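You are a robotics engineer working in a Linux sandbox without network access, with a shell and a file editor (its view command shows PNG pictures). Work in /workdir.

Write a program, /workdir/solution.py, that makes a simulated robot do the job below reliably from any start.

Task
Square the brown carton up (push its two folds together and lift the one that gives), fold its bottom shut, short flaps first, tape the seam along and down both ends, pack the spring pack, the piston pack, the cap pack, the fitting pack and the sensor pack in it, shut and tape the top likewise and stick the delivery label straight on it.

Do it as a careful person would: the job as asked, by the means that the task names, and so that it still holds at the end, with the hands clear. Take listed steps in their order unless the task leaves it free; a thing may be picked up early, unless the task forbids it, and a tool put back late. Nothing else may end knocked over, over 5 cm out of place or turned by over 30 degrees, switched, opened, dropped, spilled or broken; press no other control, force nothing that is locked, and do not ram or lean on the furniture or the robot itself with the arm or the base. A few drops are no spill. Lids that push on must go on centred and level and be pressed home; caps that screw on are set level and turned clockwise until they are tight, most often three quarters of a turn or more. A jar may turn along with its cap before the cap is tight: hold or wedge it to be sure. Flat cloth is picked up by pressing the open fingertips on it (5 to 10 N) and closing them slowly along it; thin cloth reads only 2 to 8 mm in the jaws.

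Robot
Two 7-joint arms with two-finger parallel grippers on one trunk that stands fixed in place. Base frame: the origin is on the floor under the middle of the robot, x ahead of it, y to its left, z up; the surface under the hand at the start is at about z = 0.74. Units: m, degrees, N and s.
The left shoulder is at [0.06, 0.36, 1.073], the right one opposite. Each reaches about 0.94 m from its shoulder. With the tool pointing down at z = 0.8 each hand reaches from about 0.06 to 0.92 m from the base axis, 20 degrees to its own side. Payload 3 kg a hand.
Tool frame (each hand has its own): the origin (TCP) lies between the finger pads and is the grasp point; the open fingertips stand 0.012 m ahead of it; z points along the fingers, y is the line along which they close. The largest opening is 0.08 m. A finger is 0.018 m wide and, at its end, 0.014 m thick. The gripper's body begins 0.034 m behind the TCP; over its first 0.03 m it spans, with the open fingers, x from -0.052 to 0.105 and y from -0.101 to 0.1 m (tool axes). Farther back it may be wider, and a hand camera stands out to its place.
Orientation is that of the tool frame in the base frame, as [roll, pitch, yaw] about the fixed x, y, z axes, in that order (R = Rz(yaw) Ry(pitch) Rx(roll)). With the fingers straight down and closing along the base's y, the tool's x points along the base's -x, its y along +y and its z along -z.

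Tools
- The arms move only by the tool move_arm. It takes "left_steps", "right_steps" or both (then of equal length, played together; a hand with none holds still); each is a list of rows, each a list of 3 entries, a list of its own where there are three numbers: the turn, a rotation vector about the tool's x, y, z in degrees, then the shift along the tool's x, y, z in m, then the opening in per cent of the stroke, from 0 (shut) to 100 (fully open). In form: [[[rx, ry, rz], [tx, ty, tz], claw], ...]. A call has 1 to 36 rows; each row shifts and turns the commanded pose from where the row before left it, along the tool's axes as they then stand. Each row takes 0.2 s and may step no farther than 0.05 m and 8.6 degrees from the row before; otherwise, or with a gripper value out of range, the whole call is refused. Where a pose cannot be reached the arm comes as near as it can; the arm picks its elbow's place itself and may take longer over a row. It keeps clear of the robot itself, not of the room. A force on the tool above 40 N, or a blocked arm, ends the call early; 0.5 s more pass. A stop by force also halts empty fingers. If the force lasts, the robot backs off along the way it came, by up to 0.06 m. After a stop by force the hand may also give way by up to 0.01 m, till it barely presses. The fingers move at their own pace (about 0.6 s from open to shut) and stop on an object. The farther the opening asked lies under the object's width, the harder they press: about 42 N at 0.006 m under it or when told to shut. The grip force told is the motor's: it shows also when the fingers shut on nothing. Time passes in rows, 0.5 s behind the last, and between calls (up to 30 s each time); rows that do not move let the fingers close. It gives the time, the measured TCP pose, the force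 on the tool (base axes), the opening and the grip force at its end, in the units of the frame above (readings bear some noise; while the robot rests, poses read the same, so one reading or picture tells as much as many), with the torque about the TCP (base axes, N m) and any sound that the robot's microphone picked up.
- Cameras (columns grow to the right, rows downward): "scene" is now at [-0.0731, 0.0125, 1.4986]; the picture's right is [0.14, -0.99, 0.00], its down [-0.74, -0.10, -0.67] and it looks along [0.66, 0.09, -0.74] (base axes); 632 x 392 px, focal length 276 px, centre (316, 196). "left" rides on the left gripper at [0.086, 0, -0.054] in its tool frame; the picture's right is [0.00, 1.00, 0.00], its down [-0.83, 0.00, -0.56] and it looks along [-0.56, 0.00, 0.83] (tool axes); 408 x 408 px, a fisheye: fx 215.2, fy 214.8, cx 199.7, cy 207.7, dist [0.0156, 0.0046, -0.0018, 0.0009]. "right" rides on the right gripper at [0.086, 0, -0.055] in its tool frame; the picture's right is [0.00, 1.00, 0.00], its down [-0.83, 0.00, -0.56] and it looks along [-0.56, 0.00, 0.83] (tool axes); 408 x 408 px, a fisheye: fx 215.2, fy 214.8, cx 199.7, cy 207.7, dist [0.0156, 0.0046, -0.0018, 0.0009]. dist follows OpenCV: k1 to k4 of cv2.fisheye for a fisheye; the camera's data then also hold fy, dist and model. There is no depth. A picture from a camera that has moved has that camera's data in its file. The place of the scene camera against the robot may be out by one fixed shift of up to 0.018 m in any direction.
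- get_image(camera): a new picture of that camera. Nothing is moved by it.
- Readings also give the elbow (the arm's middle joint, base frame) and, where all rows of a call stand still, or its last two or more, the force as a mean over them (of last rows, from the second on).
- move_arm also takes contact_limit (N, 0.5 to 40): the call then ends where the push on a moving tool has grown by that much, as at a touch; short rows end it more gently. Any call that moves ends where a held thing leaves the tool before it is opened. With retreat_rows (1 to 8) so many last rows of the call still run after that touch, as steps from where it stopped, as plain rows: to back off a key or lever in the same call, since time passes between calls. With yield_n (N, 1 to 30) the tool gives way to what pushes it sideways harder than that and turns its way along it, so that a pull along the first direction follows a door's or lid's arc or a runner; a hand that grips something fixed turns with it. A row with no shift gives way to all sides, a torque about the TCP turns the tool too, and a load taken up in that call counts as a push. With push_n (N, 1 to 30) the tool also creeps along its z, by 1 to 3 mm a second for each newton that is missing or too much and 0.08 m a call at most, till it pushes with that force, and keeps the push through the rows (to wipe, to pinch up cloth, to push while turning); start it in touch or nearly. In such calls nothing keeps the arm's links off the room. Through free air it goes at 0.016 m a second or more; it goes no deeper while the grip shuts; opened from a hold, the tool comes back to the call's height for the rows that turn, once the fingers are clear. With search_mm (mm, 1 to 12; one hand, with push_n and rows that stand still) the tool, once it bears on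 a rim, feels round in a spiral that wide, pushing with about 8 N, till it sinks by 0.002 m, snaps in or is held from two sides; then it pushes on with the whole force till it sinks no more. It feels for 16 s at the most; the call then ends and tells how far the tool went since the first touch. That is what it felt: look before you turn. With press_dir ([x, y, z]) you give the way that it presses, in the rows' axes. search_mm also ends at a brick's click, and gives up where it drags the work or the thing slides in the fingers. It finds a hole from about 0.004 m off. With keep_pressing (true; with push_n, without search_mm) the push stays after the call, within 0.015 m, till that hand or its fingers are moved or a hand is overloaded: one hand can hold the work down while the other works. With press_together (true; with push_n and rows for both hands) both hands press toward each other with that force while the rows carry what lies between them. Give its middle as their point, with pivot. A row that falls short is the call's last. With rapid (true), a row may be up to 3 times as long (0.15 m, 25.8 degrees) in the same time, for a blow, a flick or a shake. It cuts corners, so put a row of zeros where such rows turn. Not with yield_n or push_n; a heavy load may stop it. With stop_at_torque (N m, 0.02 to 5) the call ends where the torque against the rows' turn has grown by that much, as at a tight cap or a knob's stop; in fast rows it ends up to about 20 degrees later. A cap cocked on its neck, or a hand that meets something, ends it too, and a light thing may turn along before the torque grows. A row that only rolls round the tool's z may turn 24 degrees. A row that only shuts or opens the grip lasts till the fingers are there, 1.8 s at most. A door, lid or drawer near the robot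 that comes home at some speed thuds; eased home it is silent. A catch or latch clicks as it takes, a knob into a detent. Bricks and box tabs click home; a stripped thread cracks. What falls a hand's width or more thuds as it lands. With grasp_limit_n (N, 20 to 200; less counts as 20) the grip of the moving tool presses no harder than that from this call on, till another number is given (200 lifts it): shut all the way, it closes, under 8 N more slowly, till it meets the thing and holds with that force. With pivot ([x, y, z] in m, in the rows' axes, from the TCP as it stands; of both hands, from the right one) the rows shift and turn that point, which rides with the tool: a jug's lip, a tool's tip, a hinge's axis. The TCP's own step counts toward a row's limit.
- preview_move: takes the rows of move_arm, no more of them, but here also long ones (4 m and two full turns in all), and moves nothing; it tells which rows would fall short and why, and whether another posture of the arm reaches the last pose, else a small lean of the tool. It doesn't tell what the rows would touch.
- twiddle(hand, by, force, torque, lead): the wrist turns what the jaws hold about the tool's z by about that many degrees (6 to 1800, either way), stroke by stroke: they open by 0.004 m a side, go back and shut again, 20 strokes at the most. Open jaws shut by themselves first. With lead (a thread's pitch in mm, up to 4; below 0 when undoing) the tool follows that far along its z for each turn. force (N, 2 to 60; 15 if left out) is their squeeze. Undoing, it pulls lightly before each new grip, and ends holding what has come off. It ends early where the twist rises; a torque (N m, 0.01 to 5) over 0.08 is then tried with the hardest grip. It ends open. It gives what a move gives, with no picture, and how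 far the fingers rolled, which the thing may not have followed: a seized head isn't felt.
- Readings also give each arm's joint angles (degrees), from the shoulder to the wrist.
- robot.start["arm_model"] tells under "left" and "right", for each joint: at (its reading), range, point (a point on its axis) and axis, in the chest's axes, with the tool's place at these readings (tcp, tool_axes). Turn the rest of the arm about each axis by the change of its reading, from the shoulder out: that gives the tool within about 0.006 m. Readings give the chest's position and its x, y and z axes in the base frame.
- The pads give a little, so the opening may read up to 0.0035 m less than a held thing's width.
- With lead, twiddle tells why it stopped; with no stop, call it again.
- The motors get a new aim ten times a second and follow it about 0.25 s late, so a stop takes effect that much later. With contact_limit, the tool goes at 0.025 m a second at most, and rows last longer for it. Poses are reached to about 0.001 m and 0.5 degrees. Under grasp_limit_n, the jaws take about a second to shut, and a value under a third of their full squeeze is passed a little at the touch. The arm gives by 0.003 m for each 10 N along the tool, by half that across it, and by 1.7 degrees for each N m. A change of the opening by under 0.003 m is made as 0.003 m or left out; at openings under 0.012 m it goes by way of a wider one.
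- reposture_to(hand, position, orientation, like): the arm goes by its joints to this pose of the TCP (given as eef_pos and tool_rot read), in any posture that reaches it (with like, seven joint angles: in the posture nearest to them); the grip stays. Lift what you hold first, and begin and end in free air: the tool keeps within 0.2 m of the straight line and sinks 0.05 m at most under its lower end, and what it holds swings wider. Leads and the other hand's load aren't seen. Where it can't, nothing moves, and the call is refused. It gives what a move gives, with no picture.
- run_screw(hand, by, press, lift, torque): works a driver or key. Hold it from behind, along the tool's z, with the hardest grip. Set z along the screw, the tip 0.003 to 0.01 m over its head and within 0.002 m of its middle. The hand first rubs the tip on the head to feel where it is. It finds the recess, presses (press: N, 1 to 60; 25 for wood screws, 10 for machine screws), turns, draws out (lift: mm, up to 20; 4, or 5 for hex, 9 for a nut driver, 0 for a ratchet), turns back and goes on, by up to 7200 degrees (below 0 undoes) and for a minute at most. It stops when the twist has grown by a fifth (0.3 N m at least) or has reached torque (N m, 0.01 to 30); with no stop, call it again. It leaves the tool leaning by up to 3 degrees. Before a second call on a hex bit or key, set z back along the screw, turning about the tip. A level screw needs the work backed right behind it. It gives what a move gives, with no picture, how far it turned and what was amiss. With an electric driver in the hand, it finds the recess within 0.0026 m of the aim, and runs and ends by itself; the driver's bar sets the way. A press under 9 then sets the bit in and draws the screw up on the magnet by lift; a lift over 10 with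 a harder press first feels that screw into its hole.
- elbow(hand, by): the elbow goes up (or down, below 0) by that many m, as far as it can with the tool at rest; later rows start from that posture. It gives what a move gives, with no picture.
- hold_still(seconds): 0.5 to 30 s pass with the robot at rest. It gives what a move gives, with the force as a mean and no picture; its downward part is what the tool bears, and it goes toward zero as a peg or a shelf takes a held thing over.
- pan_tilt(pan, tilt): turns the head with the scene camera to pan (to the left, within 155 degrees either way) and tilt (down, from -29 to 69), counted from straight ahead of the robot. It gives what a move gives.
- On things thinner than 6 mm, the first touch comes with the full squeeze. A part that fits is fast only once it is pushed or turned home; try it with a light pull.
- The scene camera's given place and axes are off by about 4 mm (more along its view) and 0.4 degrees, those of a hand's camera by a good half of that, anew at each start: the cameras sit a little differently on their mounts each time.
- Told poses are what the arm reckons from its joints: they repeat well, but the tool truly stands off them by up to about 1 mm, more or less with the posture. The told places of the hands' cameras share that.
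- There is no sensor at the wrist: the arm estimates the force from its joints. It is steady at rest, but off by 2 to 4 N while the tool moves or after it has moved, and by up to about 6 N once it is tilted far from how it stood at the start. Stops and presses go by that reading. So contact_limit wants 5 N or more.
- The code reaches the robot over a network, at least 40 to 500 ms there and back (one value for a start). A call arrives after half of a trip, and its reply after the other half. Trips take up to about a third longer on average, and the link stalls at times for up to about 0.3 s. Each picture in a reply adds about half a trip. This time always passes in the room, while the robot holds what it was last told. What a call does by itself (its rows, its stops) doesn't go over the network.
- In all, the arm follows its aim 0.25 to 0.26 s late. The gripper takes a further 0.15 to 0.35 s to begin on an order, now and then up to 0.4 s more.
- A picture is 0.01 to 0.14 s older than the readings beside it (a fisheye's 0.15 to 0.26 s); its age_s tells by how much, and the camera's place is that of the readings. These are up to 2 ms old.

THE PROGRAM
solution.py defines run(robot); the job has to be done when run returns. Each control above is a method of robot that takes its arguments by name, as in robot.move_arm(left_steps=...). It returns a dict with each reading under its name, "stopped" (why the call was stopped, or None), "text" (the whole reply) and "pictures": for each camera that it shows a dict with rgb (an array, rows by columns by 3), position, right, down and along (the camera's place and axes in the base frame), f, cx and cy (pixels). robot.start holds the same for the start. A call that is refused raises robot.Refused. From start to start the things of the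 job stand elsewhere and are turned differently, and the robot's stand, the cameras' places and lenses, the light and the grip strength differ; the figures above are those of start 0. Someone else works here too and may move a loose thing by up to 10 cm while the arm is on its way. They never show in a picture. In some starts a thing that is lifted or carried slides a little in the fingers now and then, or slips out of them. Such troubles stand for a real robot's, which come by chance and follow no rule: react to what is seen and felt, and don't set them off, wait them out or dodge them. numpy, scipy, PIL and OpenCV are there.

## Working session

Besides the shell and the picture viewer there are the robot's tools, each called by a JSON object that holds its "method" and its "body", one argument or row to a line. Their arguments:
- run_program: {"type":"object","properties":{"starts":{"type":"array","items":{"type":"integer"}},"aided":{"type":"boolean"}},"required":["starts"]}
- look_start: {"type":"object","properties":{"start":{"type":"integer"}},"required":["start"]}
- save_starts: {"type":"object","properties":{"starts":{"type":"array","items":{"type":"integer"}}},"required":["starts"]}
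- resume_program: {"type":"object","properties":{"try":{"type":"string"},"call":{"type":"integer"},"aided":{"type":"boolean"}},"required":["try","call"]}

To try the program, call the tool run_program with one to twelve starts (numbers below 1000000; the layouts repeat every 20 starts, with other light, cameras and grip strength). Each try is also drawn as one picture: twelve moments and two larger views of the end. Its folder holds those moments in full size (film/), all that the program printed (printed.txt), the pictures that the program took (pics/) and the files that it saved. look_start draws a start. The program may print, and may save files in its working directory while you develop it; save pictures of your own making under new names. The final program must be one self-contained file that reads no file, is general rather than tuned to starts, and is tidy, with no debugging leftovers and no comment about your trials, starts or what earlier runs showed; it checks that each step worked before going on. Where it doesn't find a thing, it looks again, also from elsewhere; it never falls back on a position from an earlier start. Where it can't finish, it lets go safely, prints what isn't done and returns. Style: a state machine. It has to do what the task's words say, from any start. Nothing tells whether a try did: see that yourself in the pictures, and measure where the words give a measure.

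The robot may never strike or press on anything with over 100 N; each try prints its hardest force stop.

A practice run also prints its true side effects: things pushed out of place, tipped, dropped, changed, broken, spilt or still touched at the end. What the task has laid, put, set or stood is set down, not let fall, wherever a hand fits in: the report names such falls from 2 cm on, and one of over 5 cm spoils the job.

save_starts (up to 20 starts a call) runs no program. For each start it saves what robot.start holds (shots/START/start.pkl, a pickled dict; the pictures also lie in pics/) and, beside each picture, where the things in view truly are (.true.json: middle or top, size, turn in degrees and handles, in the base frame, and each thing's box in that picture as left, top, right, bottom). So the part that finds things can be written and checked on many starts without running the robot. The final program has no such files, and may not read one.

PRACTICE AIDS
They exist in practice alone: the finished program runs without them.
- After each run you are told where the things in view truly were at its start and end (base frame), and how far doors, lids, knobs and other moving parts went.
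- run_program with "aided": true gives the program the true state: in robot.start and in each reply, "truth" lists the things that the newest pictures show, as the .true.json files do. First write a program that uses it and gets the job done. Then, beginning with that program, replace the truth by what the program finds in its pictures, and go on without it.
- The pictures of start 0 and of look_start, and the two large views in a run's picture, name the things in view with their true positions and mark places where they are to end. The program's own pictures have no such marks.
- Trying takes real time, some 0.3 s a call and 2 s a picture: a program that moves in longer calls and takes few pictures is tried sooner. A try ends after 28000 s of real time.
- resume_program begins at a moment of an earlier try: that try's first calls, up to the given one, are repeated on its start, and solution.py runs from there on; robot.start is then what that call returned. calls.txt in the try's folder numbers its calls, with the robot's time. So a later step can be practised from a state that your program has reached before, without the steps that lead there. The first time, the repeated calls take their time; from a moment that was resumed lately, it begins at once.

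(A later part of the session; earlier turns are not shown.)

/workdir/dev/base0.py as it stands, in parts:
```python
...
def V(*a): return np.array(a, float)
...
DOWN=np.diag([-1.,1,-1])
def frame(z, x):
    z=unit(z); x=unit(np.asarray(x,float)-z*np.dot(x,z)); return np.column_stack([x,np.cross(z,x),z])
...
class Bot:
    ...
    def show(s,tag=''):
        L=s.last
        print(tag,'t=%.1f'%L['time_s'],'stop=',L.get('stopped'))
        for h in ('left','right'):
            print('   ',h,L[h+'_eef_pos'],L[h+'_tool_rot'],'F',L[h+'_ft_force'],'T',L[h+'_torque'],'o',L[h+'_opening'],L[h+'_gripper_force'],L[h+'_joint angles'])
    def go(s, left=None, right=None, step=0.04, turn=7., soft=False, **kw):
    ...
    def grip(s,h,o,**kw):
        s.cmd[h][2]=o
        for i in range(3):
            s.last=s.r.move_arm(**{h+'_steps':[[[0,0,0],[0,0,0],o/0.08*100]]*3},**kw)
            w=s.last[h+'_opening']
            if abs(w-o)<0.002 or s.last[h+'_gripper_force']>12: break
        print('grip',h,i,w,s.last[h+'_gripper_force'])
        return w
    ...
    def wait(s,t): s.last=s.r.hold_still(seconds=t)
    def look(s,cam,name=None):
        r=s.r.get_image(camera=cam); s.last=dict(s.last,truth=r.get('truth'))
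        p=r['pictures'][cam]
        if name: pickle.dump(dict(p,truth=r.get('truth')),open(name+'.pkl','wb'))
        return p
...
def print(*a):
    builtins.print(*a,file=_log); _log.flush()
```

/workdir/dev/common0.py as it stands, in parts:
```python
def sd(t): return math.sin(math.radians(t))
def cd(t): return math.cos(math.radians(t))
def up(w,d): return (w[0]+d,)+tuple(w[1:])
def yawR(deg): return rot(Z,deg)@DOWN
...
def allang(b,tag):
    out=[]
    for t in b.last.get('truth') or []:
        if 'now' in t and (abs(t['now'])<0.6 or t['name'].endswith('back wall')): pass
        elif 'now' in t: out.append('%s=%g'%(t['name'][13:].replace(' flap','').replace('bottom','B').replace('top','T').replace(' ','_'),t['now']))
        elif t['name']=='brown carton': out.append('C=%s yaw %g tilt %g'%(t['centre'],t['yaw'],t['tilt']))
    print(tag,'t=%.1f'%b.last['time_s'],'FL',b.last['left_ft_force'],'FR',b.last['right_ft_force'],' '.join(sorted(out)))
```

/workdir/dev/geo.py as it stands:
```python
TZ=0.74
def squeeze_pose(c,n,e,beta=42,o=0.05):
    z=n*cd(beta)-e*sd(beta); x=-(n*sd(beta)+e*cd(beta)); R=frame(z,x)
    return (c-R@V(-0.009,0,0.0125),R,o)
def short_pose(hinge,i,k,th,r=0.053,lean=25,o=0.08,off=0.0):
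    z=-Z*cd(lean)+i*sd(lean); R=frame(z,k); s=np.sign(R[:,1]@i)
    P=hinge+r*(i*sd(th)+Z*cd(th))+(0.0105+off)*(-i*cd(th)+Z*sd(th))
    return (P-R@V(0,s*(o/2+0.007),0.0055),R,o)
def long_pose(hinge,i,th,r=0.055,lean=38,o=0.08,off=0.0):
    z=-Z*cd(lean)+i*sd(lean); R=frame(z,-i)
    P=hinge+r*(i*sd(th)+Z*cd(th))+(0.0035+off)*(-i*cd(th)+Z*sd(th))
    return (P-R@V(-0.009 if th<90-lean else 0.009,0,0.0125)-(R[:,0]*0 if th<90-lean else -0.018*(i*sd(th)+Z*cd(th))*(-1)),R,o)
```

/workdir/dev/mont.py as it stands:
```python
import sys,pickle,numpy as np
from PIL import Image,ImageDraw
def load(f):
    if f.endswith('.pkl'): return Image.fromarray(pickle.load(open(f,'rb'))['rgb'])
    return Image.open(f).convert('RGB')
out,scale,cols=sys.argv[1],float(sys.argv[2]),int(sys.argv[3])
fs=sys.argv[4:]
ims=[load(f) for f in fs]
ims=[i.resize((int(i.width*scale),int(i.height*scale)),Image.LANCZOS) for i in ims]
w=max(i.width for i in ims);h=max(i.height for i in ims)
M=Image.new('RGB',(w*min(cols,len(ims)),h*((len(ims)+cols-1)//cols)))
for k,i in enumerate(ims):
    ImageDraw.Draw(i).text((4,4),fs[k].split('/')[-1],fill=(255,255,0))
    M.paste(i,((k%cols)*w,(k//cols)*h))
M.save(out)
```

View /workdir/v/a.png

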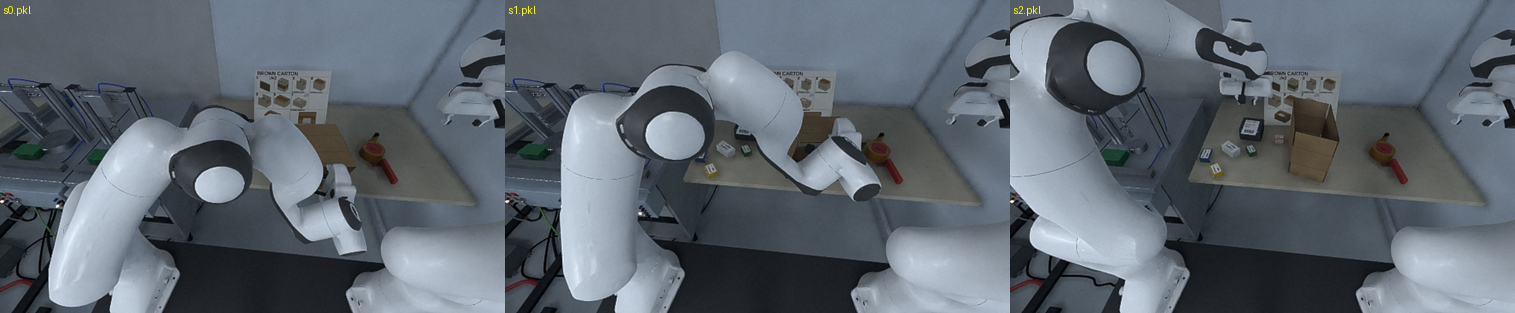

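```bash
cd /workdir
tail -3 runs/021_start13/calls.txt
cat >> dev/common0.py <<'EOF'
def carton(b):
    for t in b.last['truth']:
        if 'carton' in t['name']: print('  ',t['name'][13:],t.get('centre'),t.get('now'),t.get('pivot'),t.get('axis'),t.get('yaw'),t.get('tilt'))
EOF
cat > dev/ex8.py <<'EOF'
def main(robot):
    b=Bot(robot)
    C=V(0.618,-0.131,0.918)
    def both(th,off=0.0,**k):
        sk=np.interp(th,[0,50],[16,0]); i=V(cd(sk),-sd(sk),0); kk=np.cross(Z,i)
        return dict(left=short_pose(C-0.12*X,i,kk,th,off=off,**k),right=short_pose(C+0.12*X,-i,-kk,th,off=off,**k))
    G=both(0,0.012)
    b.go(left=[(V(0.45,0.05,1.1),yawR(-90),0.08),up(G['left'],0.08*Z)],right=[(V(0.7,-0.35,1.1),yawR(90),0.08),up(G['right'],0.08*Z)])
    b.go(**G,step=0.02); b.look('scene','s0'); allang(b,'beside'); b.show()
    for t0,t1 in ((0,20),(20,40),(40,60),(60,75),(75,90),(90,105),(105,120),(120,132)):
        W=[both(t) for t in np.linspace(t0,t1,5)]
        b.go(left=[w['left'] for w in W],right=[w['right'] for w in W],step=0.01); allang(b,'fold %d'%t1)
        if t1 in (90,132): b.look('scene','s%d'%t1); b.show()
    W=[both(t) for t in (120,105,90,75,60,45)]
    b.go(left=[w['left'] for w in W],right=[w['right'] for w in W],step=0.02); allang(b,'back')
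    b.go(left=[up(W[-1]['left'],0.1*Z),(V(0.5,0.15,1.1),yawR(-90))],right=[up(W[-1]['right'],0.1*Z),(V(0.65,-0.4,1.1),yawR(90))]); b.look('scene','s9'); allang(b,'free'); carton(b)
EOF
cat dev/base0.py dev/common0.py dev/geo.py dev/ex8.py > solution.py
```

```text
59 102.0 s move_arm
60 104.4 s move_arm
61 104.5 s get_image
```

{"method": "resume_program", "body": {
  "try": "021_start13",
  "call": 61,
  "aided": true
}}

```text
start 13: the program ran to its end; ended at 121 s after 11 calls; force stops 1, the hardest at 45 N; side effects: sp carton left bottom is still touched; sp carton right bottom is still touched; sp carton back bottom is still touched; picture: runs/022_start13/film.png
truly, at the start (base frame, m): brown carton middle [0.536, -0.172, 0.742], turned -85.0 degrees; spring pack middle [0.488, 0.286, 0.756], turned 34.0 degrees; brown carton inside top [0.492, -0.176, 0.823], turned -85.0 degrees; piston pack middle [0.543, 0.091, 0.755], turned 63.0 degrees; cap pack middle [0.629, 0.245, 0.761], turned 54.0 degrees; fitting pack middle [0.634, 0.141, 0.755], turned 30.0 degrees; sensor pack middle [0.735, 0.003, 0.758], turned -82.0 degrees; delivery label middle [0.75, 0.157, 0.815], turned -95.0 degrees; brown carton left wall middle [0.532, -0.132, 0.748], turned to 2.0 degrees (shut 90.0, open 0.0); brown carton left bottom flap middle [0.445, -0.141, 0.748], turned to 0.0 degrees (shut 90.0, open 0.0); brown carton front bottom flap middle [0.445, -0.181, 0.742], turned to 0.0 degrees (shut 90.0, open 0.0); brown carton left top flap middle [0.62, -0.124, 0.748], turned to 0.0 degrees (shut 90.0, open 0.0); brown carton back wall middle [0.552, -0.331, 0.751], turned to 178.0 degrees (shut 90.0, open 0.0); brown carton back bottom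 flap middle [0.461, -0.34, 0.751], turned to 0.0 degrees (shut 90.0, open 0.0); brown carton front top flap middle [0.627, -0.163, 0.742], turned to 0.0 degrees (shut 90.0, open 0.0); label feeder middle [0.775, 0.155, 0.777], turned -95.0 degrees
truly, at the end (base frame, m): brown carton middle [0.547, -0.192, 0.871], turned -8.0 degrees; spring pack middle [0.488, 0.286, 0.756], turned 34.0 degrees; brown carton inside top [0.558, -0.111, 0.916], turned -8.0 degrees; piston pack middle [0.58, 0.36, 0.755], turned 0.0 degrees; cap pack middle [0.629, 0.245, 0.761], turned 54.0 degrees; fitting pack middle [0.634, 0.141, 0.755], turned 30.0 degrees; sensor pack middle [0.735, 0.003, 0.758], turned -82.0 degrees; delivery label middle [0.75, 0.157, 0.815], turned -95.0 degrees; brown carton left bottom flap middle [0.491, -0.124, 0.959], turned to 4.4 degrees (shut 90.0, open 0.0); brown carton right bottom flap middle [0.728, -0.155, 0.959], turned to 4.4 degrees (shut 90.0, open 0.0); brown carton left wall middle [0.489, -0.122, 0.871], turned to 46.7 degrees (shut 90.0, open 0.0); brown carton right wall middle [0.73, -0.157, 0.871], turned to 46.7 degrees (shut 90.0, open 0.0); brown carton back bottom flap middle [0.672, -0.086, 0.963], turned to -1.4 degrees (shut 90.0, open 0.0); brown carton front bottom flap middle [0.547, -0.193, 0.963], turned to -1.4 degrees (shut 90.0, open 0.0); brown carton back wall middle [0.672, -0.087, 0.871], turned to 133.3 degrees (shut 90.0, open 0.0); brown carton left top flap middle [0.489, -0.122, 0.784], turned to 0.0 degrees (shut 90.0, open 0.0)
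truly, parts that move: brown carton left wall turns from 90 (shut) to 0 (open) degrees: 2 at the start, 2 to 75.6 on the way, 46.7 at the end; brown carton left bottom flap turns from 90 (shut) to 0 (open) degrees: 0 at the start, 0 to 5.7 on the way, 4.4 at the end; brown carton front bottom flap turns from 90 (shut) to 0 (open) degrees: 0 at the start, -2 to 0.1 on the way, -1.4 at the end; brown carton left top flap turns from 90 (shut) to 0 (open) degrees: 0 at the start, 0 to 0 on the way, 0 at the end; brown carton back wall turns from 90 (shut) to 0 (open) degrees: 178 at the start, 104.4 to 178 on the way, 133.3 at the end; brown carton back bottom flap turns from 90 (shut) to 0 (open) degrees: 0 at the start, -2.3 to 1.4 on the way, -1.4 at the end; brown carton front top flap turns from 90 (shut) to 0 (open) degrees: 0 at the start, 0 to 0 on the way, 0 at the end; brown carton back top flap turns from 90 (shut) to 0 (open) degrees: 0 at the start, 0 to 0 on the way, -0 at the end
```

```bash
cd /workdir; d=$(./last); cut -c1-260 $d/log.txt | head -50; python3 dev/mont.py v/a.png 1 2 $d/s*.pkl
```

```text
beside t=111.4 FL [1.4, 2.1, 1.0] FR [1.4, -0.5, 0.4] C=[0.596, -0.21, 0.871] yaw 0 tilt 90 left_wall=74.1 right_wall=74.1
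 t=111.4 stop= None
    left [0.4268, -0.0555, 0.9778] [163.4, 0.7, 79.1] F [1.4, 2.1, 1.0] T [-0.02, 0.29, -0.28] o 0.08 0.0 [13.2, 4.1, 36.4, 133.3, -23.5, 31.9, -32.8]
    right [0.7807, -0.2229, 0.9797] [163.8, 0.9, -100.7] F [1.4, -0.5, 0.4] T [-0.21, 0.25, 0.09] o 0.08 0.0 [6.5, 56.7, 5.7, 42.2, 1.8, 96.0, -69.2]
fold 20 t=113.4 FL [0.7, 0.7, 0.1] FR [0.8, -1.3, 0.4] C=[0.571, -0.203, 0.871] yaw -2 tilt 90 left_B=2 left_wall=64.8 right_B=1.5 right_wall=64.8
fold 40 t=115.1 FL [1.1, 2.1, -0.1] FR [2.5, -1.3, -0.2] C=[0.556, -0.192, 0.871] yaw -6 tilt 90 left_B=3.1 left_wall=53.9 right_B=1.9 right_wall=53.9
fold 60 t=116.7 FL [-1.2, 1.1, 2.7] FR [4.8, 0.2, 2.4] C=[0.55, -0.189, 0.871] yaw -8 tilt 90 front_B=-0.9 left_B=4.3 left_wall=49.7 right_B=2.5 right_wall=49.7
fold 75 t=118.4 FL [-5.0, 1.7, 12.4] FR [9.8, -0.7, 18.2] C=[0.548, -0.19, 0.871] yaw -8 tilt 90 back_B=-1 front_B=-2 left_B=5.6 left_wall=48.2 right_B=3.7 right_wall=48.2
fold 90 t=120.0 FL [-8.2, 0.8, 30.9] FR [10.3, -1.7, 36.7] C=[0.547, -0.192, 0.871] yaw -8 tilt 90 back_B=-1.7 front_B=-2 left_B=5.7 left_wall=47.9 right_B=4.3 right_wall=47.9
 t=120.0 stop= None
    left [0.4922, -0.0702, 0.9418] [159.1, -0.5, 94.7] F [-8.2, 0.8, 30.9] T [0.07, -2.0, -0.18] o 0.0794 0.0 [17.1, 18.7, 31.0, 120.1, -44.0, 38.6, -5.9]
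    right [0.7181, -0.2115, 0.9499] [163.0, 0.2, -84.8] F [10.3, -1.7, 36.7] T [0.59, 1.63, 0.1] o 0.0781 0.0 [6.7, 41.0, 7.7, 74.1, -2.4, 82.2, -81.3]
STOP t=121.3 stop= stopped in row 3 (right hand): the force on the tool passed its limit at 45 N (the readings are from after the stop); the commanded pose is now the measured one
    left [0.4929, -0.0697, 0.9409] [158.0, -0.2, 94.6] F [-2.8, 2.2, 2.4] T [-0.14, -0.33, -0.51] o 0.08 0.2 [17.6, 18.4, 30.4, 120.7, -45.6, 37.8, -4.4]
    right [0.7194, -0.2106, 0.9507] [162.6, 1.1, -84.8] F [1.8, -1.3, 2.3] T [0.28, 0.12, -0.15] o 0.08 0.0 [6.2, 41.2, 8.1, 73.5, -1.9, 82.8, -81.7]
STOP t=121.3 stopped in row 3 (right hand): the force on the tool passed  FL [-2.8, 2.2, 2.4] FR [1.8, -1.3, 2.3] C=[0.547, -0.191, 0.871] yaw -8 tilt 90 back_B=-1.4 front_B=-1.4 left_B=4.4 left_wall=46.9 right_B=4.7 right_wall=46.9
Traceback (most recent call last):
  File "solution.py", line 114, in run
    try: main(robot)
         ~~~~^^^^^^^
  File "solution.py", line 154, in main
    b.go(left=[w['left'] for w in W],right=[w['right'] for w in W],step=0.01); allang(b,'fold %d'%t1)
    ~~~~^^^^^^^^^^^^^^^^^^^^^^^^^^^^^^^^^^^^^^^^^^^^^^^^^^^^^^^^^^^^^^^^^^^^^
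  File "solution.py", line 61, in go
    s.show('STOP'); s.angles('STOP'); s.look('scene','sstop'); raise RuntimeError(s.last['stopped'])
                                                               ^^^^^^^^^^^^^^^^^^^^^^^^^^^^^^^^^^^^^
RuntimeError: stopped in row 3 (right hand): the force on the tool passed its limit at 45 N (the readings are from after the stop); the commanded pose is now the measured one

real 26.164762258529663
```

View /workdir/v/a.png

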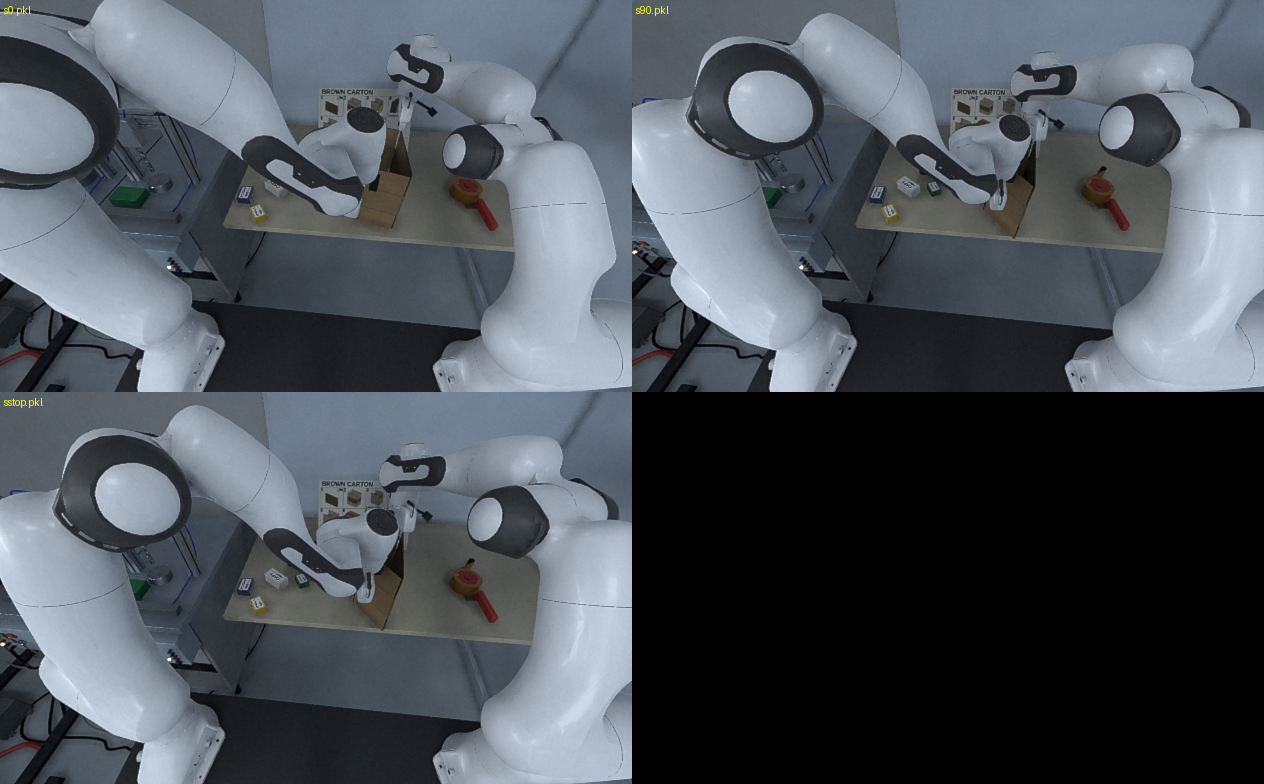

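```bash
cd /workdir
tail -9 runs/021_start13/calls.txt
cat > dev/ex8.py <<'EOF'
def main(robot):
    b=Bot(robot); b.cmd['left'][2]=0
    b.look('scene')
    C=V(0.618,-0.131,0.922)
    def pinch(s,t,th,o=None,r=0.060):
        H=C+s*0.08*(X*cd(t)+Y*sd(t)); d=Z*cd(th)-s*Y*sd(th); n=s*Y*cd(th)+Z*sd(th)
        return (H+r*d+0.00175*n,frame(-d,-X),o)
    b.go(right=[up(pinch(-1,74,0,0.04),0.07*Z-0.1*Y),up(pinch(-1,74,0,0.04),0.06*Z)]); b.show()
    b.go(right=pinch(-1,74,0),step=0.02); allang(b,'in')
    b.grip('right',0,grasp_limit_n=60)
    def TT(): print('      T',b.last['left_torque'],b.last['right_torque'])
    b.go(left=pinch(1,90,0),right=pinch(-1,90,0),step=0.01); allang(b,'square'); TT()
    for th in (-10,-20,-40,-60,-80,-90,-75,-60,-45):
        ts=np.linspace(b.__dict__.get('th',0),th,5)[1:]; b.th=th
        b.go(left=[pinch(1,90,t) for t in ts],right=[pinch(-1,90,t) for t in ts]); allang(b,'splay %d'%th); TT()
        if th==-90: b.look('scene','s0'); b.show()
    b.go(left=[pinch(1,90,-45,0.03)]*3,right=[pinch(-1,90,-45,0.03)]*3); allang(b,'open')
    b.go(left=pinch(1,90,-45,0.03,0.16),right=pinch(-1,90,-45,0.03,0.16)); b.look('scene','s1'); allang(b,'free'); carton(b)
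EOF
cat dev/base0.py dev/common0.py dev/geo.py dev/ex8.py > solution.py
```

```text
53 89.0 s get_image
54 92.8 s move_arm
55 94.5 s hold_still
56 97.6 s move_arm
57 99.4 s move_arm
58 101.0 s move_arm
59 102.0 s move_arm
60 104.4 s move_arm
61 104.5 s get_image
```

{"method": "resume_program", "body": {
  "try": "021_start13",
  "call": 57,
  "aided": true
}}

```text
start 13: the program ran to its end; ended at 108 s after 7 calls; force stops 1, the hardest at 44 N; side effects: sp carton back bottom is still touched; sp carton front bottom is still touched; picture: runs/023_start13/film.png
truly, at the start (base frame, m): brown carton middle [0.536, -0.172, 0.742], turned -85.0 degrees; spring pack middle [0.488, 0.286, 0.756], turned 34.0 degrees; brown carton inside top [0.492, -0.176, 0.823], turned -85.0 degrees; piston pack middle [0.543, 0.091, 0.755], turned 63.0 degrees; cap pack middle [0.629, 0.245, 0.761], turned 54.0 degrees; fitting pack middle [0.634, 0.141, 0.755], turned 30.0 degrees; sensor pack middle [0.735, 0.003, 0.758], turned -82.0 degrees; delivery label middle [0.75, 0.157, 0.815], turned -95.0 degrees; brown carton left wall middle [0.532, -0.132, 0.748], turned to 2.0 degrees (shut 90.0, open 0.0); brown carton left bottom flap middle [0.445, -0.141, 0.748], turned to 0.0 degrees (shut 90.0, open 0.0); brown carton front bottom flap middle [0.445, -0.181, 0.742], turned to 0.0 degrees (shut 90.0, open 0.0); brown carton left top flap middle [0.62, -0.124, 0.748], turned to 0.0 degrees (shut 90.0, open 0.0); brown carton back wall middle [0.552, -0.331, 0.751], turned to 178.0 degrees (shut 90.0, open 0.0); brown carton back bottom flap middle [0.461, -0.34, 0.751], turned to 0.0 degrees (shut 90.0, open 0.0); brown carton front top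 flap middle [0.627, -0.163, 0.742], turned to 0.0 degrees (shut 90.0, open 0.0); label feeder middle [0.775, 0.155, 0.777], turned -95.0 degrees
truly, at the end (base frame, m): brown carton middle [0.609, -0.205, 0.872], turned 5.0 degrees; spring pack middle [0.488, 0.286, 0.756], turned 34.0 degrees; brown carton inside top [0.602, -0.124, 0.916], turned 5.0 degrees; piston pack middle [0.58, 0.36, 0.755], turned 0.0 degrees; cap pack middle [0.629, 0.245, 0.761], turned 54.0 degrees; fitting pack middle [0.634, 0.141, 0.755], turned 30.0 degrees; sensor pack middle [0.735, 0.003, 0.758], turned -82.0 degrees; delivery label middle [0.75, 0.157, 0.815], turned -95.0 degrees; brown carton front bottom flap middle [0.609, -0.205, 0.963], turned to -0.2 degrees (shut 90.0, open 0.0); brown carton back bottom flap middle [0.629, -0.043, 0.963], turned to 0.0 degrees (shut 90.0, open 0.0); brown carton back wall middle [0.629, -0.043, 0.871], turned to 102.6 degrees (shut 90.0, open 0.0); brown carton right bottom flap middle [0.74, -0.113, 0.959], turned to -0.0 degrees (shut 90.0, open 0.0); brown carton left bottom flap middle [0.498, -0.135, 0.959], turned to 0.0 degrees (shut 90.0, open 0.0); brown carton right wall middle [0.74, -0.113, 0.871], turned to 77.4 degrees (shut 90.0, open 0.0); brown carton left wall middle [0.498, -0.135, 0.872], turned to 77.4 degrees (shut 90.0, open 0.0); brown carton back top flap middle [0.629, -0.043, 0.78], turned to -0.3 degrees (shut 90.0, open 0.0)
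truly, parts that move: brown carton left wall turns from 90 (shut) to 0 (open) degrees: 2 at the start, 2 to 77.4 on the way, 77.4 at the end; brown carton left bottom flap turns from 90 (shut) to 0 (open) degrees: 0 at the start, 0 to 0 on the way, 0 at the end; brown carton front bottom flap turns from 90 (shut) to 0 (open) degrees: 0 at the start, -0.2 to 0.1 on the way, -0.2 at the end; brown carton left top flap turns from 90 (shut) to 0 (open) degrees: 0 at the start, 0 to 0 on the way, 0 at the end; brown carton back wall turns from 90 (shut) to 0 (open) degrees: 178 at the start, 102.6 to 178 on the way, 102.6 at the end; brown carton back bottom flap turns from 90 (shut) to 0 (open) degrees: 0 at the start, -2.3 to 1.4 on the way, 0 at the end; brown carton front top flap turns from 90 (shut) to 0 (open) degrees: 0 at the start, 0 to 0 on the way, 0 at the end; brown carton back top flap turns from 90 (shut) to 0 (open) degrees: 0 at the start, -0.4 to 0.3 on the way, -0.3 at the end
```

```bash
cd /workdir; d=$(./last); cut -c1-260 $d/log.txt | head -60; python3 dev/mont.py v/a.png 1 2 $d/s*.pkl
```

```text
 t=102.4 stop= None
    left [0.6398, -0.0521, 0.9828] [-179.9, 0.3, 180.0] F [2.4, 1.3, 3.5] T [-0.02, 0.3, 0.04] o 0.0032 22.5 [17.8, 35.5, 22.9, 83.5, -14.6, 63.7, 43.3]
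    right [0.5973, -0.21, 1.0408] [-179.7, 0.2, 179.6] F [1.1, -0.4, -1.2] T [-0.05, 0.05, 0.18] o 0.04 0.2 [6.6, 3.4, 9.3, 119.0, -1.1, 57.5, 16.7]
in t=103.8 FL [2.1, 1.7, 3.8] FR [1.5, -1.3, -0.7] C=[0.596, -0.21, 0.871] yaw 0 tilt 90 left_wall=74.1 right_wall=74.1
grip right 0 0.0032 21.7
square t=106.7 FL [36.3, -6.7, 0.8] FR [-34.8, 6.5, 7.0] C=[0.609, -0.207, 0.871] yaw 5 tilt 90 left_wall=77.4 right_wall=77.4
      T [0.25, 1.23, 2.48] [-0.09, -1.14, 2.7]
STOP t=107.7 stop= stopped in row 2 (right hand): the force on the tool passed its limit at 44 N (the readings are from after the stop) (hand on the other arm); the commanded pose is now the measured one
    left [0.629, -0.0427, 0.9822] [-179.9, -1.6, -174.8] F [2.4, 0.5, 1.4] T [0.06, 0.59, -0.03] o 0.0032 22.6 [17.2, 33.6, 22.6, 86.2, -12.4, 64.0, 47.2]
    right [0.6108, -0.2052, 0.982] [179.9, 1.8, -174.7] F [0.4, -0.7, 0.3] T [-0.03, -0.24, 0.15] o 0.0032 22.2 [6.4, 9.3, 9.5, 121.2, -2.4, 47.9, 12.0]
STOP t=107.7 stopped in row 2 (right hand): the force on the tool passed  FL [2.4, 0.5, 1.4] FR [0.4, -0.7, 0.3] C=[0.609, -0.205, 0.872] yaw 5 tilt 90 left_wall=77.4 right_wall=77.4
Traceback (most recent call last):
  File "solution.py", line 114, in run
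    try: main(robot)
         ~~~~^^^^^^^
  File "solution.py", line 157, in main
    b.go(left=[pinch(1,90,t) for t in ts],right=[pinch(-1,90,t) for t in ts]); allang(b,'splay %d'%th); TT()
    ~~~~^^^^^^^^^^^^^^^^^^^^^^^^^^^^^^^^^^^^^^^^^^^^^^^^^^^^^^^^^^^^^^^^^^^^^
  File "solution.py", line 61, in go
    s.show('STOP'); s.angles('STOP'); s.look('scene','sstop'); raise RuntimeError(s.last['stopped'])
                                                               ^^^^^^^^^^^^^^^^^^^^^^^^^^^^^^^^^^^^^
RuntimeError: stopped in row 2 (right hand): the force on the tool passed its limit at 44 N (the readings are from after the stop) (hand on the other arm); the commanded pose is now the measured one

real 22.345025300979614
```

View /workdir/v/a.png

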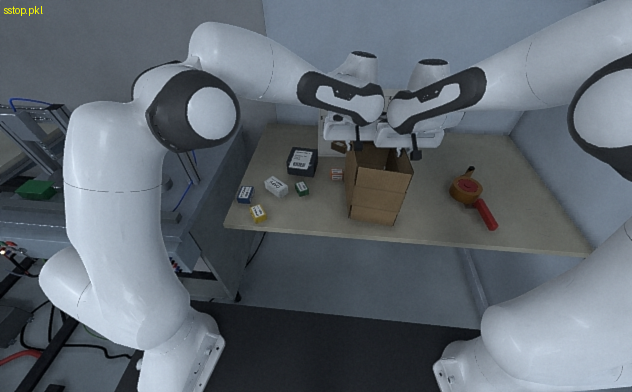

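```bash
cd /workdir
sed -i 's/H=C+s\*0.08\*(X\*cd(t)+Y\*sd(t));/H=C+s*0.08*(X*cd(t)+Y*sd(t))-(s<0)*0.065*X;/' dev/ex8.py
cat dev/base0.py dev/common0.py dev/geo.py dev/ex8.py > solution.py
```

```text
(no output)
```

{"method": "resume_program", "body": {
  "try": "021_start13",
  "call": 57,
  "aided": true
}}

```text
start 13: the program ran to its end; ended at 124 s after 18 calls; force stops 0; side effects: none; picture: runs/024_start13/film.png
truly, at the start (base frame, m): brown carton middle [0.536, -0.172, 0.742], turned -85.0 degrees; spring pack middle [0.488, 0.286, 0.756], turned 34.0 degrees; brown carton inside top [0.492, -0.176, 0.823], turned -85.0 degrees; piston pack middle [0.543, 0.091, 0.755], turned 63.0 degrees; cap pack middle [0.629, 0.245, 0.761], turned 54.0 degrees; fitting pack middle [0.634, 0.141, 0.755], turned 30.0 degrees; sensor pack middle [0.735, 0.003, 0.758], turned -82.0 degrees; delivery label middle [0.75, 0.157, 0.815], turned -95.0 degrees; brown carton left wall middle [0.532, -0.132, 0.748], turned to 2.0 degrees (shut 90.0, open 0.0); brown carton left bottom flap middle [0.445, -0.141, 0.748], turned to 0.0 degrees (shut 90.0, open 0.0); brown carton front bottom flap middle [0.445, -0.181, 0.742], turned to 0.0 degrees (shut 90.0, open 0.0); brown carton left top flap middle [0.62, -0.124, 0.748], turned to 0.0 degrees (shut 90.0, open 0.0); brown carton back wall middle [0.552, -0.331, 0.751], turned to 178.0 degrees (shut 90.0, open 0.0); brown carton back bottom flap middle [0.461, -0.34, 0.751], turned to 0.0 degrees (shut 90.0, open 0.0); brown carton front top flap middle [0.627, -0.163, 0.742], turned to 0.0 degrees (shut 90.0, open 0.0); label feeder middle [0.775, 0.155, 0.777], turned -95.0 degrees
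truly, at the end (base frame, m): brown carton middle [0.616, -0.213, 0.871], turned 0.0 degrees; spring pack middle [0.488, 0.286, 0.756], turned 34.0 degrees; brown carton inside top [0.616, -0.131, 0.916], turned 0.0 degrees; piston pack middle [0.58, 0.36, 0.755], turned 0.0 degrees; cap pack middle [0.629, 0.245, 0.761], turned 54.0 degrees; fitting pack middle [0.634, 0.141, 0.755], turned 30.0 degrees; sensor pack middle [0.735, 0.003, 0.758], turned -82.0 degrees; delivery label middle [0.75, 0.157, 0.815], turned -95.0 degrees; brown carton back bottom flap middle [0.618, -0.02, 0.95], turned to -46.0 degrees (shut 90.0, open 0.0); brown carton front bottom flap middle [0.616, -0.242, 0.951], turned to -45.2 degrees (shut 90.0, open 0.0); brown carton back wall middle [0.618, -0.049, 0.871], turned to 90.8 degrees (shut 90.0, open 0.0); brown carton left bottom flap middle [0.495, -0.131, 0.959], turned to 0.0 degrees (shut 90.0, open 0.0); brown carton right bottom flap middle [0.739, -0.131, 0.959], turned to -0.0 degrees (shut 90.0, open 0.0); brown carton left wall middle [0.495, -0.131, 0.871], turned to 89.2 degrees (shut 90.0, open 0.0); brown carton back top flap middle [0.618, -0.05, 0.78], turned to 0.2 degrees (shut 90.0, open 0.0); brown carton right wall middle [0.739, -0.131, 0.871], turned to 89.2 degrees (shut 90.0, open 0.0)
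truly, parts that move: brown carton left wall turns from 90 (shut) to 0 (open) degrees: 2 at the start, 2 to 90.2 on the way, 89.2 at the end; brown carton left bottom flap turns from 90 (shut) to 0 (open) degrees: 0 at the start, 0 to 0 on the way, 0 at the end; brown carton front bottom flap turns from 90 (shut) to 0 (open) degrees: 0 at the start, -90.2 to 0.2 on the way, -45.2 at the end; brown carton left top flap turns from 90 (shut) to 0 (open) degrees: 0 at the start, 0 to 0 on the way, 0 at the end; brown carton back wall turns from 90 (shut) to 0 (open) degrees: 178 at the start, 89.8 to 178 on the way, 90.8 at the end; brown carton back bottom flap turns from 90 (shut) to 0 (open) degrees: 0 at the start, -91.2 to 0 on the way, -46 at the end; brown carton front top flap turns from 90 (shut) to 0 (open) degrees: 0 at the start, 0 to 0.8 on the way, 0.6 at the end; brown carton right bottom flap turns from 90 (shut) to 0 (open) degrees: -0 at the start, -0 to -0 on the way, -0 at the end
```

```bash
cd /workdir; d=$(./last); cut -c1-260 $d/log.txt | head -60; python3 dev/mont.py v/a.png 1 2 $d/s*.pkl
```

```text
 t=102.4 stop= None
    left [0.6398, -0.0521, 0.9828] [-179.9, 0.3, 180.0] F [2.6, 1.3, 3.1] T [-0.03, 0.28, 0.04] o 0.0032 22.5 [17.8, 35.5, 22.9, 83.5, -14.6, 63.6, 43.3]
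    right [0.533, -0.2098, 1.041] [-179.8, 0.0, 179.9] F [0.7, -0.8, -0.8] T [-0.02, 0.01, 0.18] o 0.04 0.2 [5.1, -6.8, 12.3, 131.0, 1.5, 55.8, 16.6]
in t=103.8 FL [2.0, 1.6, 3.7] FR [0.9, -1.5, -1.3] C=[0.596, -0.21, 0.871] yaw 0 tilt 90 left_wall=74 right_wall=74
grip right 0 0.0032 21.9
square t=106.7 FL [3.7, 1.7, 4.2] FR [-0.1, 0.4, 0.9] C=[0.619, -0.213, 0.872] yaw 0 tilt 90 left_wall=89.9 right_wall=89.9
      T [-0.18, 0.45, -0.05] [-0.27, -0.25, 0.14]
splay -10 t=108.1 FL [2.7, -2.7, 4.4] FR [1.1, 2.2, 0.7] C=[0.619, -0.213, 0.872] yaw 0 tilt 90 back_B=-9.4 front_B=-9.2 left_wall=90 right_wall=90
      T [0.22, 0.06, -0.07] [-0.19, 0.23, 0.47]
splay -20 t=109.5 FL [2.7, -1.1, 7.6] FR [0.5, 2.5, 0.0] C=[0.619, -0.214, 0.871] yaw 0 tilt 90 back_B=-19.5 front_B=-18.5 left_wall=89.9 right_wall=89.9
      T [0.01, 0.27, -0.06] [-0.42, 0.02, 0.19]
splay -40 t=110.9 FL [0.9, 1.2, 10.4] FR [1.0, 1.6, 3.2] C=[0.619, -0.214, 0.871] yaw 0 tilt 90 back_B=-39.8 front_B=-38.4 left_wall=89.9 right_wall=89.9
      T [0.14, 0.14, -0.01] [-0.65, 0.18, 0.31]
splay -60 t=112.4 FL [3.5, 3.6, 11.1] FR [-1.2, -0.6, 5.1] C=[0.619, -0.214, 0.871] yaw 0 tilt 90 back_B=-60.8 front_B=-59.3 front_T=0.8 left_wall=89.9
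      T [0.13, 0.08, 0.04] [-0.42, 0.05, 0.5]
splay -80 t=113.8 FL [3.5, 3.1, 11.0] FR [2.2, -1.6, 5.9] C=[0.619, -0.214, 0.871] yaw 0 tilt 90 back_B=-80.9 front_B=-79.8 front_T=0.8 left_wall=90
      T [0.27, 0.14, -0.24] [-0.54, 0.0, 0.99]
splay -90 t=115.2 FL [3.1, 7.6, 9.6] FR [0.1, -4.3, 5.8] C=[0.619, -0.214, 0.871] yaw 0 tilt 90 back_B=-91.1 front_B=-90.2 front_T=0.6 left_wall=90
      T [0.27, 0.16, 0.02] [-0.47, 0.04, 0.88]
 t=115.2 stop= None
    left [0.6183, 0.0103, 0.9208] [-89.6, 0.0, -180.0] F [3.1, 7.6, 9.6] T [0.27, 0.16, 0.02] o 0.0032 21.9 [-44.2, 80.1, 73.1, 113.9, 42.2, 29.3, -43.5]
    right [0.5554, -0.2732, 0.9218] [90.0, 0.0, 179.5] F [0.1, -4.3, 5.8] T [-0.47, 0.04, 0.88] o 0.0032 22.2 [-18.2, 29.4, 3.6, 124.3, 76.2, 94.9, -64.0]
splay -75 t=116.8 FL [1.3, 5.1, 9.4] FR [1.2, -2.0, 2.5] C=[0.619, -0.214, 0.871] yaw 0 tilt 90 back_B=-76.5 front_B=-74.8 front_T=0.7 left_wall=90.1
      T [0.05, 0.03, 0.1] [-0.15, -0.05, 0.54]
splay -60 t=118.2 FL [0.8, 5.0, 9.9] FR [0.7, -3.6, 3.2] C=[0.619, -0.214, 0.871] yaw 0 tilt 90 back_B=-61.8 front_B=-60.1 front_T=0.6 left_wall=90.2
      T [0.19, 0.21, -0.28] [-0.17, 0.08, 0.26]
splay -45 t=119.6 FL [-1.3, 2.1, 10.3] FR [1.4, -2.6, 2.1] C=[0.618, -0.214, 0.871] yaw 0 tilt 90 back_B=-46.7 front_B=-45.3 left_wall=90 right_wall=90
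      T [0.06, 0.38, -0.17] [-0.36, 0.01, 0.26]
open t=122.1 FL [1.8, 0.8, 2.1] FR [0.0, -0.7, -1.1] C=[0.616, -0.213, 0.871] yaw 0 tilt 90 back_B=-46 front_B=-45.2 left_wall=89.2 right_wall=89.2
free t=123.4 FL [2.2, 2.6, 2.1] FR [1.3, 0.3, -1.1] C=[0.616, -0.213, 0.871] yaw 0 tilt 90 back_B=-46 front_B=-45.2 left_wall=89.2 right_wall=89.2
    [0.616, -0.213, 0.871] None None None 0.0 90
   inside None None None None 0.0 None
   back bottom flap [0.618, -0.02, 0.95] -46.0 [0.618, -0.049, 0.922] [1.0, 0.0, 0.0] None None
   front bottom flap [0.616, -0.242, 0.951] -45.2 [0.616, -0.213, 0.922] [-1.0, 0.0, 0.0] None None
   back wall [0.618, -0.049, 0.871] 90.8 [0.738, -0.051, 0.871] [0.0, 0.0, 1.0] None None
   left bottom flap [0.495, -0.131, 0.959] 0.0 [0.495, -0.131, 0.918] [0.01, 1.0, 0.0] None None
   right bottom flap [0.739, -0.131, 0.959] -0.0 [0.739, -0.131, 0.918] [-0.01, -1.0, 0.0] None None
   left wall [0.495, -0.131, 0.871] 89.2 [0.498, -0.051, 0.871] [0.0, 0.0, 1.0] None None
   back top flap [0.618, -0.05, 0.78] 0.2 [0.618, -0.049, 0.821] [-1.0, 0.0, 0.0] None None
   right wall [0.739, -0.131, 0.871] 89.2 [0.736, -0.211, 0.871] [0.0, 0.0, 1.0] None None
real 65.11804413795471
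```

View /workdir/v/a.png

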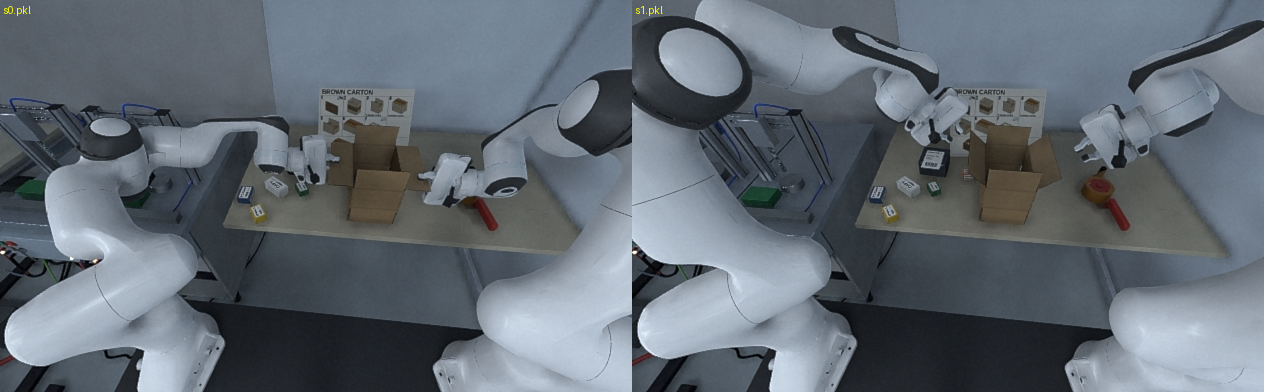

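```bash
cd /workdir
tail -2 runs/024_start13/calls.txt
cat > dev/geo.py <<'EOF'
TZ=0.74
def short_pose(hinge,i,k,th,r=0.053,lean=25,o=0.08,off=0.0):
    z=-Z*cd(lean)+i*sd(lean); R=frame(z,k); s=np.sign(R[:,1]@i)
    P=hinge+r*(i*sd(th)+Z*cd(th))+(0.0105+off)*(-i*cd(th)+Z*sd(th))
    return (P-R@V(0,s*(o/2+0.007),0.0055),R,o)
def flat_pose(hinge,i,th,r=0.055,lean=20,o=0.08,off=0.0):
    R=frame(-Z*cd(lean)+i*sd(lean),-i); n=-i*cd(th)+Z*sd(th)
    P=hinge+r*(i*sd(th)+Z*cd(th))+(0.0035+off+0.009*abs(R[:,0]@n))*n
    return (P-0.0125*R[:,2],R,o)
EOF
cat > dev/ex9.py <<'EOF'
def main(robot):
    b=Bot(robot)
    C=V(0.617,-0.131,0.918)
    def both(th,off=0.0,**k):
        return dict(left=flat_pose(C-0.12*X,X,th,off=off,**k),right=flat_pose(C+0.12*X,-X,th,off=off,**k))
    def sweep(t0,t1,**k):
        W=[both(t,r=np.interp(t,[70,100],[0.055,0.04]),**k) for t in np.linspace(t0,t1,2+int(abs(t1-t0)/8))]
        b.go(left=[w['left'] for w in W],right=[w['right'] for w in W],step=0.012); allang(b,'fold %d'%t1)
    G=both(0,0.012)
    b.go(left=[(V(0.5,0.12,1.1),DOWN,0.08),up(G['left'],0.08*Z)],right=[(V(0.65,-0.4,1.1),yawR(60),0.08),(V(0.7,-0.3,1.1),yawR(150),0.08),up(G['right'],0.08*Z)])
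    b.go(**G,step=0.02); b.look('scene','s0'); allang(b,'beside'); b.show()
    sweep(0,20); sweep(20,45); sweep(45,70); sweep(70,90); b.show()
    sweep(90,30); sweep(30,90)
    for i in range(3): b.wait(6); allang(b,'hold')
    sweep(90,30); b.wait(5); b.look('scene'); allang(b,'rest')
    sweep(30,100); b.look('scene','s1'); sweep(100,30)
    G=both(30)
    b.go(left=[up(G['left'],0.1*Z),(V(0.5,0.15,1.1),yawR(-45))],right=[up(G['right'],0.1*Z),(V(0.65,-0.4,1.1),yawR(90))]); b.look('scene','s9'); allang(b,'free')
EOF
cat dev/base0.py dev/common0.py dev/geo.py dev/ex9.py > solution.py
```

```text
74 123.4 s move_arm
75 123.5 s get_image
```

{"method": "resume_program", "body": {
  "try": "024_start13",
  "call": 75,
  "aided": true
}}

```text
start 13: the program ran to its end; ended at 181 s after 20 calls; force stops 0; side effects: none; picture: runs/025_start13/film.png
truly, at the start (base frame, m): brown carton middle [0.536, -0.172, 0.742], turned -85.0 degrees; spring pack middle [0.488, 0.286, 0.756], turned 34.0 degrees; brown carton inside top [0.492, -0.176, 0.823], turned -85.0 degrees; piston pack middle [0.543, 0.091, 0.755], turned 63.0 degrees; cap pack middle [0.629, 0.245, 0.761], turned 54.0 degrees; fitting pack middle [0.634, 0.141, 0.755], turned 30.0 degrees; sensor pack middle [0.735, 0.003, 0.758], turned -82.0 degrees; delivery label middle [0.75, 0.157, 0.815], turned -95.0 degrees; brown carton left wall middle [0.532, -0.132, 0.748], turned to 2.0 degrees (shut 90.0, open 0.0); brown carton left bottom flap middle [0.445, -0.141, 0.748], turned to 0.0 degrees (shut 90.0, open 0.0); brown carton front bottom flap middle [0.445, -0.181, 0.742], turned to 0.0 degrees (shut 90.0, open 0.0); brown carton left top flap middle [0.62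, -0.124, 0.748], turned to 0.0 degrees (shut 90.0, open 0.0); brown carton back wall middle [0.552, -0.331, 0.751], turned to 178.0 degrees (shut 90.0, open 0.0); brown carton back bottom flap middle [0.461, -0.34, 0.751], turned to 0.0 degrees (shut 90.0, open 0.0); brown carton front top flap middle [0.627, -0.163, 0.742], turned to 0.0 degrees (shut 90.0, open 0.0); label feeder middle [0.775, 0.155, 0.777], turned -95.0 degrees
truly, at the end (base frame, m): brown carton middle [0.613, -0.215, 0.871], turned 4.0 degrees; spring pack middle [0.488, 0.286, 0.756], turned 34.0 degrees; brown carton inside top [0.608, -0.133, 0.916], turned 4.0 degrees; piston pack middle [0.58, 0.36, 0.755], turned 0.0 degrees; cap pack middle [0.629, 0.245, 0.761], turned 54.0 degrees; fitting pack middle [0.634, 0.141, 0.755], turned 30.0 degrees; sensor pack middle [0.735, 0.003, 0.758], turned -82.0 degrees; delivery label middle [0.75, 0.157, 0.815], turned -95.0 degrees; brown carton front bottom flap middle [0.615, -0.244, 0.951], turned to -45.4 degrees (shut 90.0, open 0.0); brown carton back bottom flap middle [0.61, -0.022, 0.951], turned to -45.7 degrees (shut 90.0, open 0.0); brown carton back wall middle [0.612, -0.051, 0.871], turned to 93.5 degrees (shut 90.0, open 0.0); brown carton left bottom flap middle [0.523, -0.141, 0.943], turned to 51.8 degrees (shut 90.0, open 0.0); brown carton right bottom flap middle [0.706, -0.125, 0.947], turned to 45.3 degrees (shut 90.0, open 0.0); red tape gun middle [0.644, -0.528, 0.769], turned 5.0 degrees; brown carton left wall middle [0.491, -0.141, 0.871], turned to 86.5 degrees (shut 90.0, open 0.0); brown carton front top flap middle [0.613, -0.214, 0.78], turned to 1.4 degrees (shut 90.0, open 0.0)
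truly, parts that move: brown carton left wall turns from 90 (shut) to 0 (open) degrees: 2 at the start, 2 to 90.2 on the way, 86.5 at the end; brown carton left bottom flap turns from 90 (shut) to 0 (open) degrees: 0 at the start, 0 to 93.6 on the way, 51.8 at the end; brown carton front bottom flap turns from 90 (shut) to 0 (open) degrees: 0 at the start, -90.2 to 0.2 on the way, -45.4 at the end; brown carton left top flap turns from 90 (shut) to 0 (open) degrees: 0 at the start, 0 to 0 on the way, 0 at the end; brown carton back wall turns from 90 (shut) to 0 (open) degrees: 178 at the start, 89.8 to 178 on the way, 93.5 at the end; brown carton back bottom flap turns from 90 (shut) to 0 (open) degrees: 0 at the start, -91.2 to 0 on the way, -45.7 at the end; brown carton front top flap turns from 90 (shut) to 0 (open) degrees: 0 at the start, 0 to 1.4 on the way, 1.4 at the end; brown carton right bottom flap turns from 90 (shut) to 0 (open) degrees: -0 at the start, -0 to 80.1 on the way, 45.3 at the end
```

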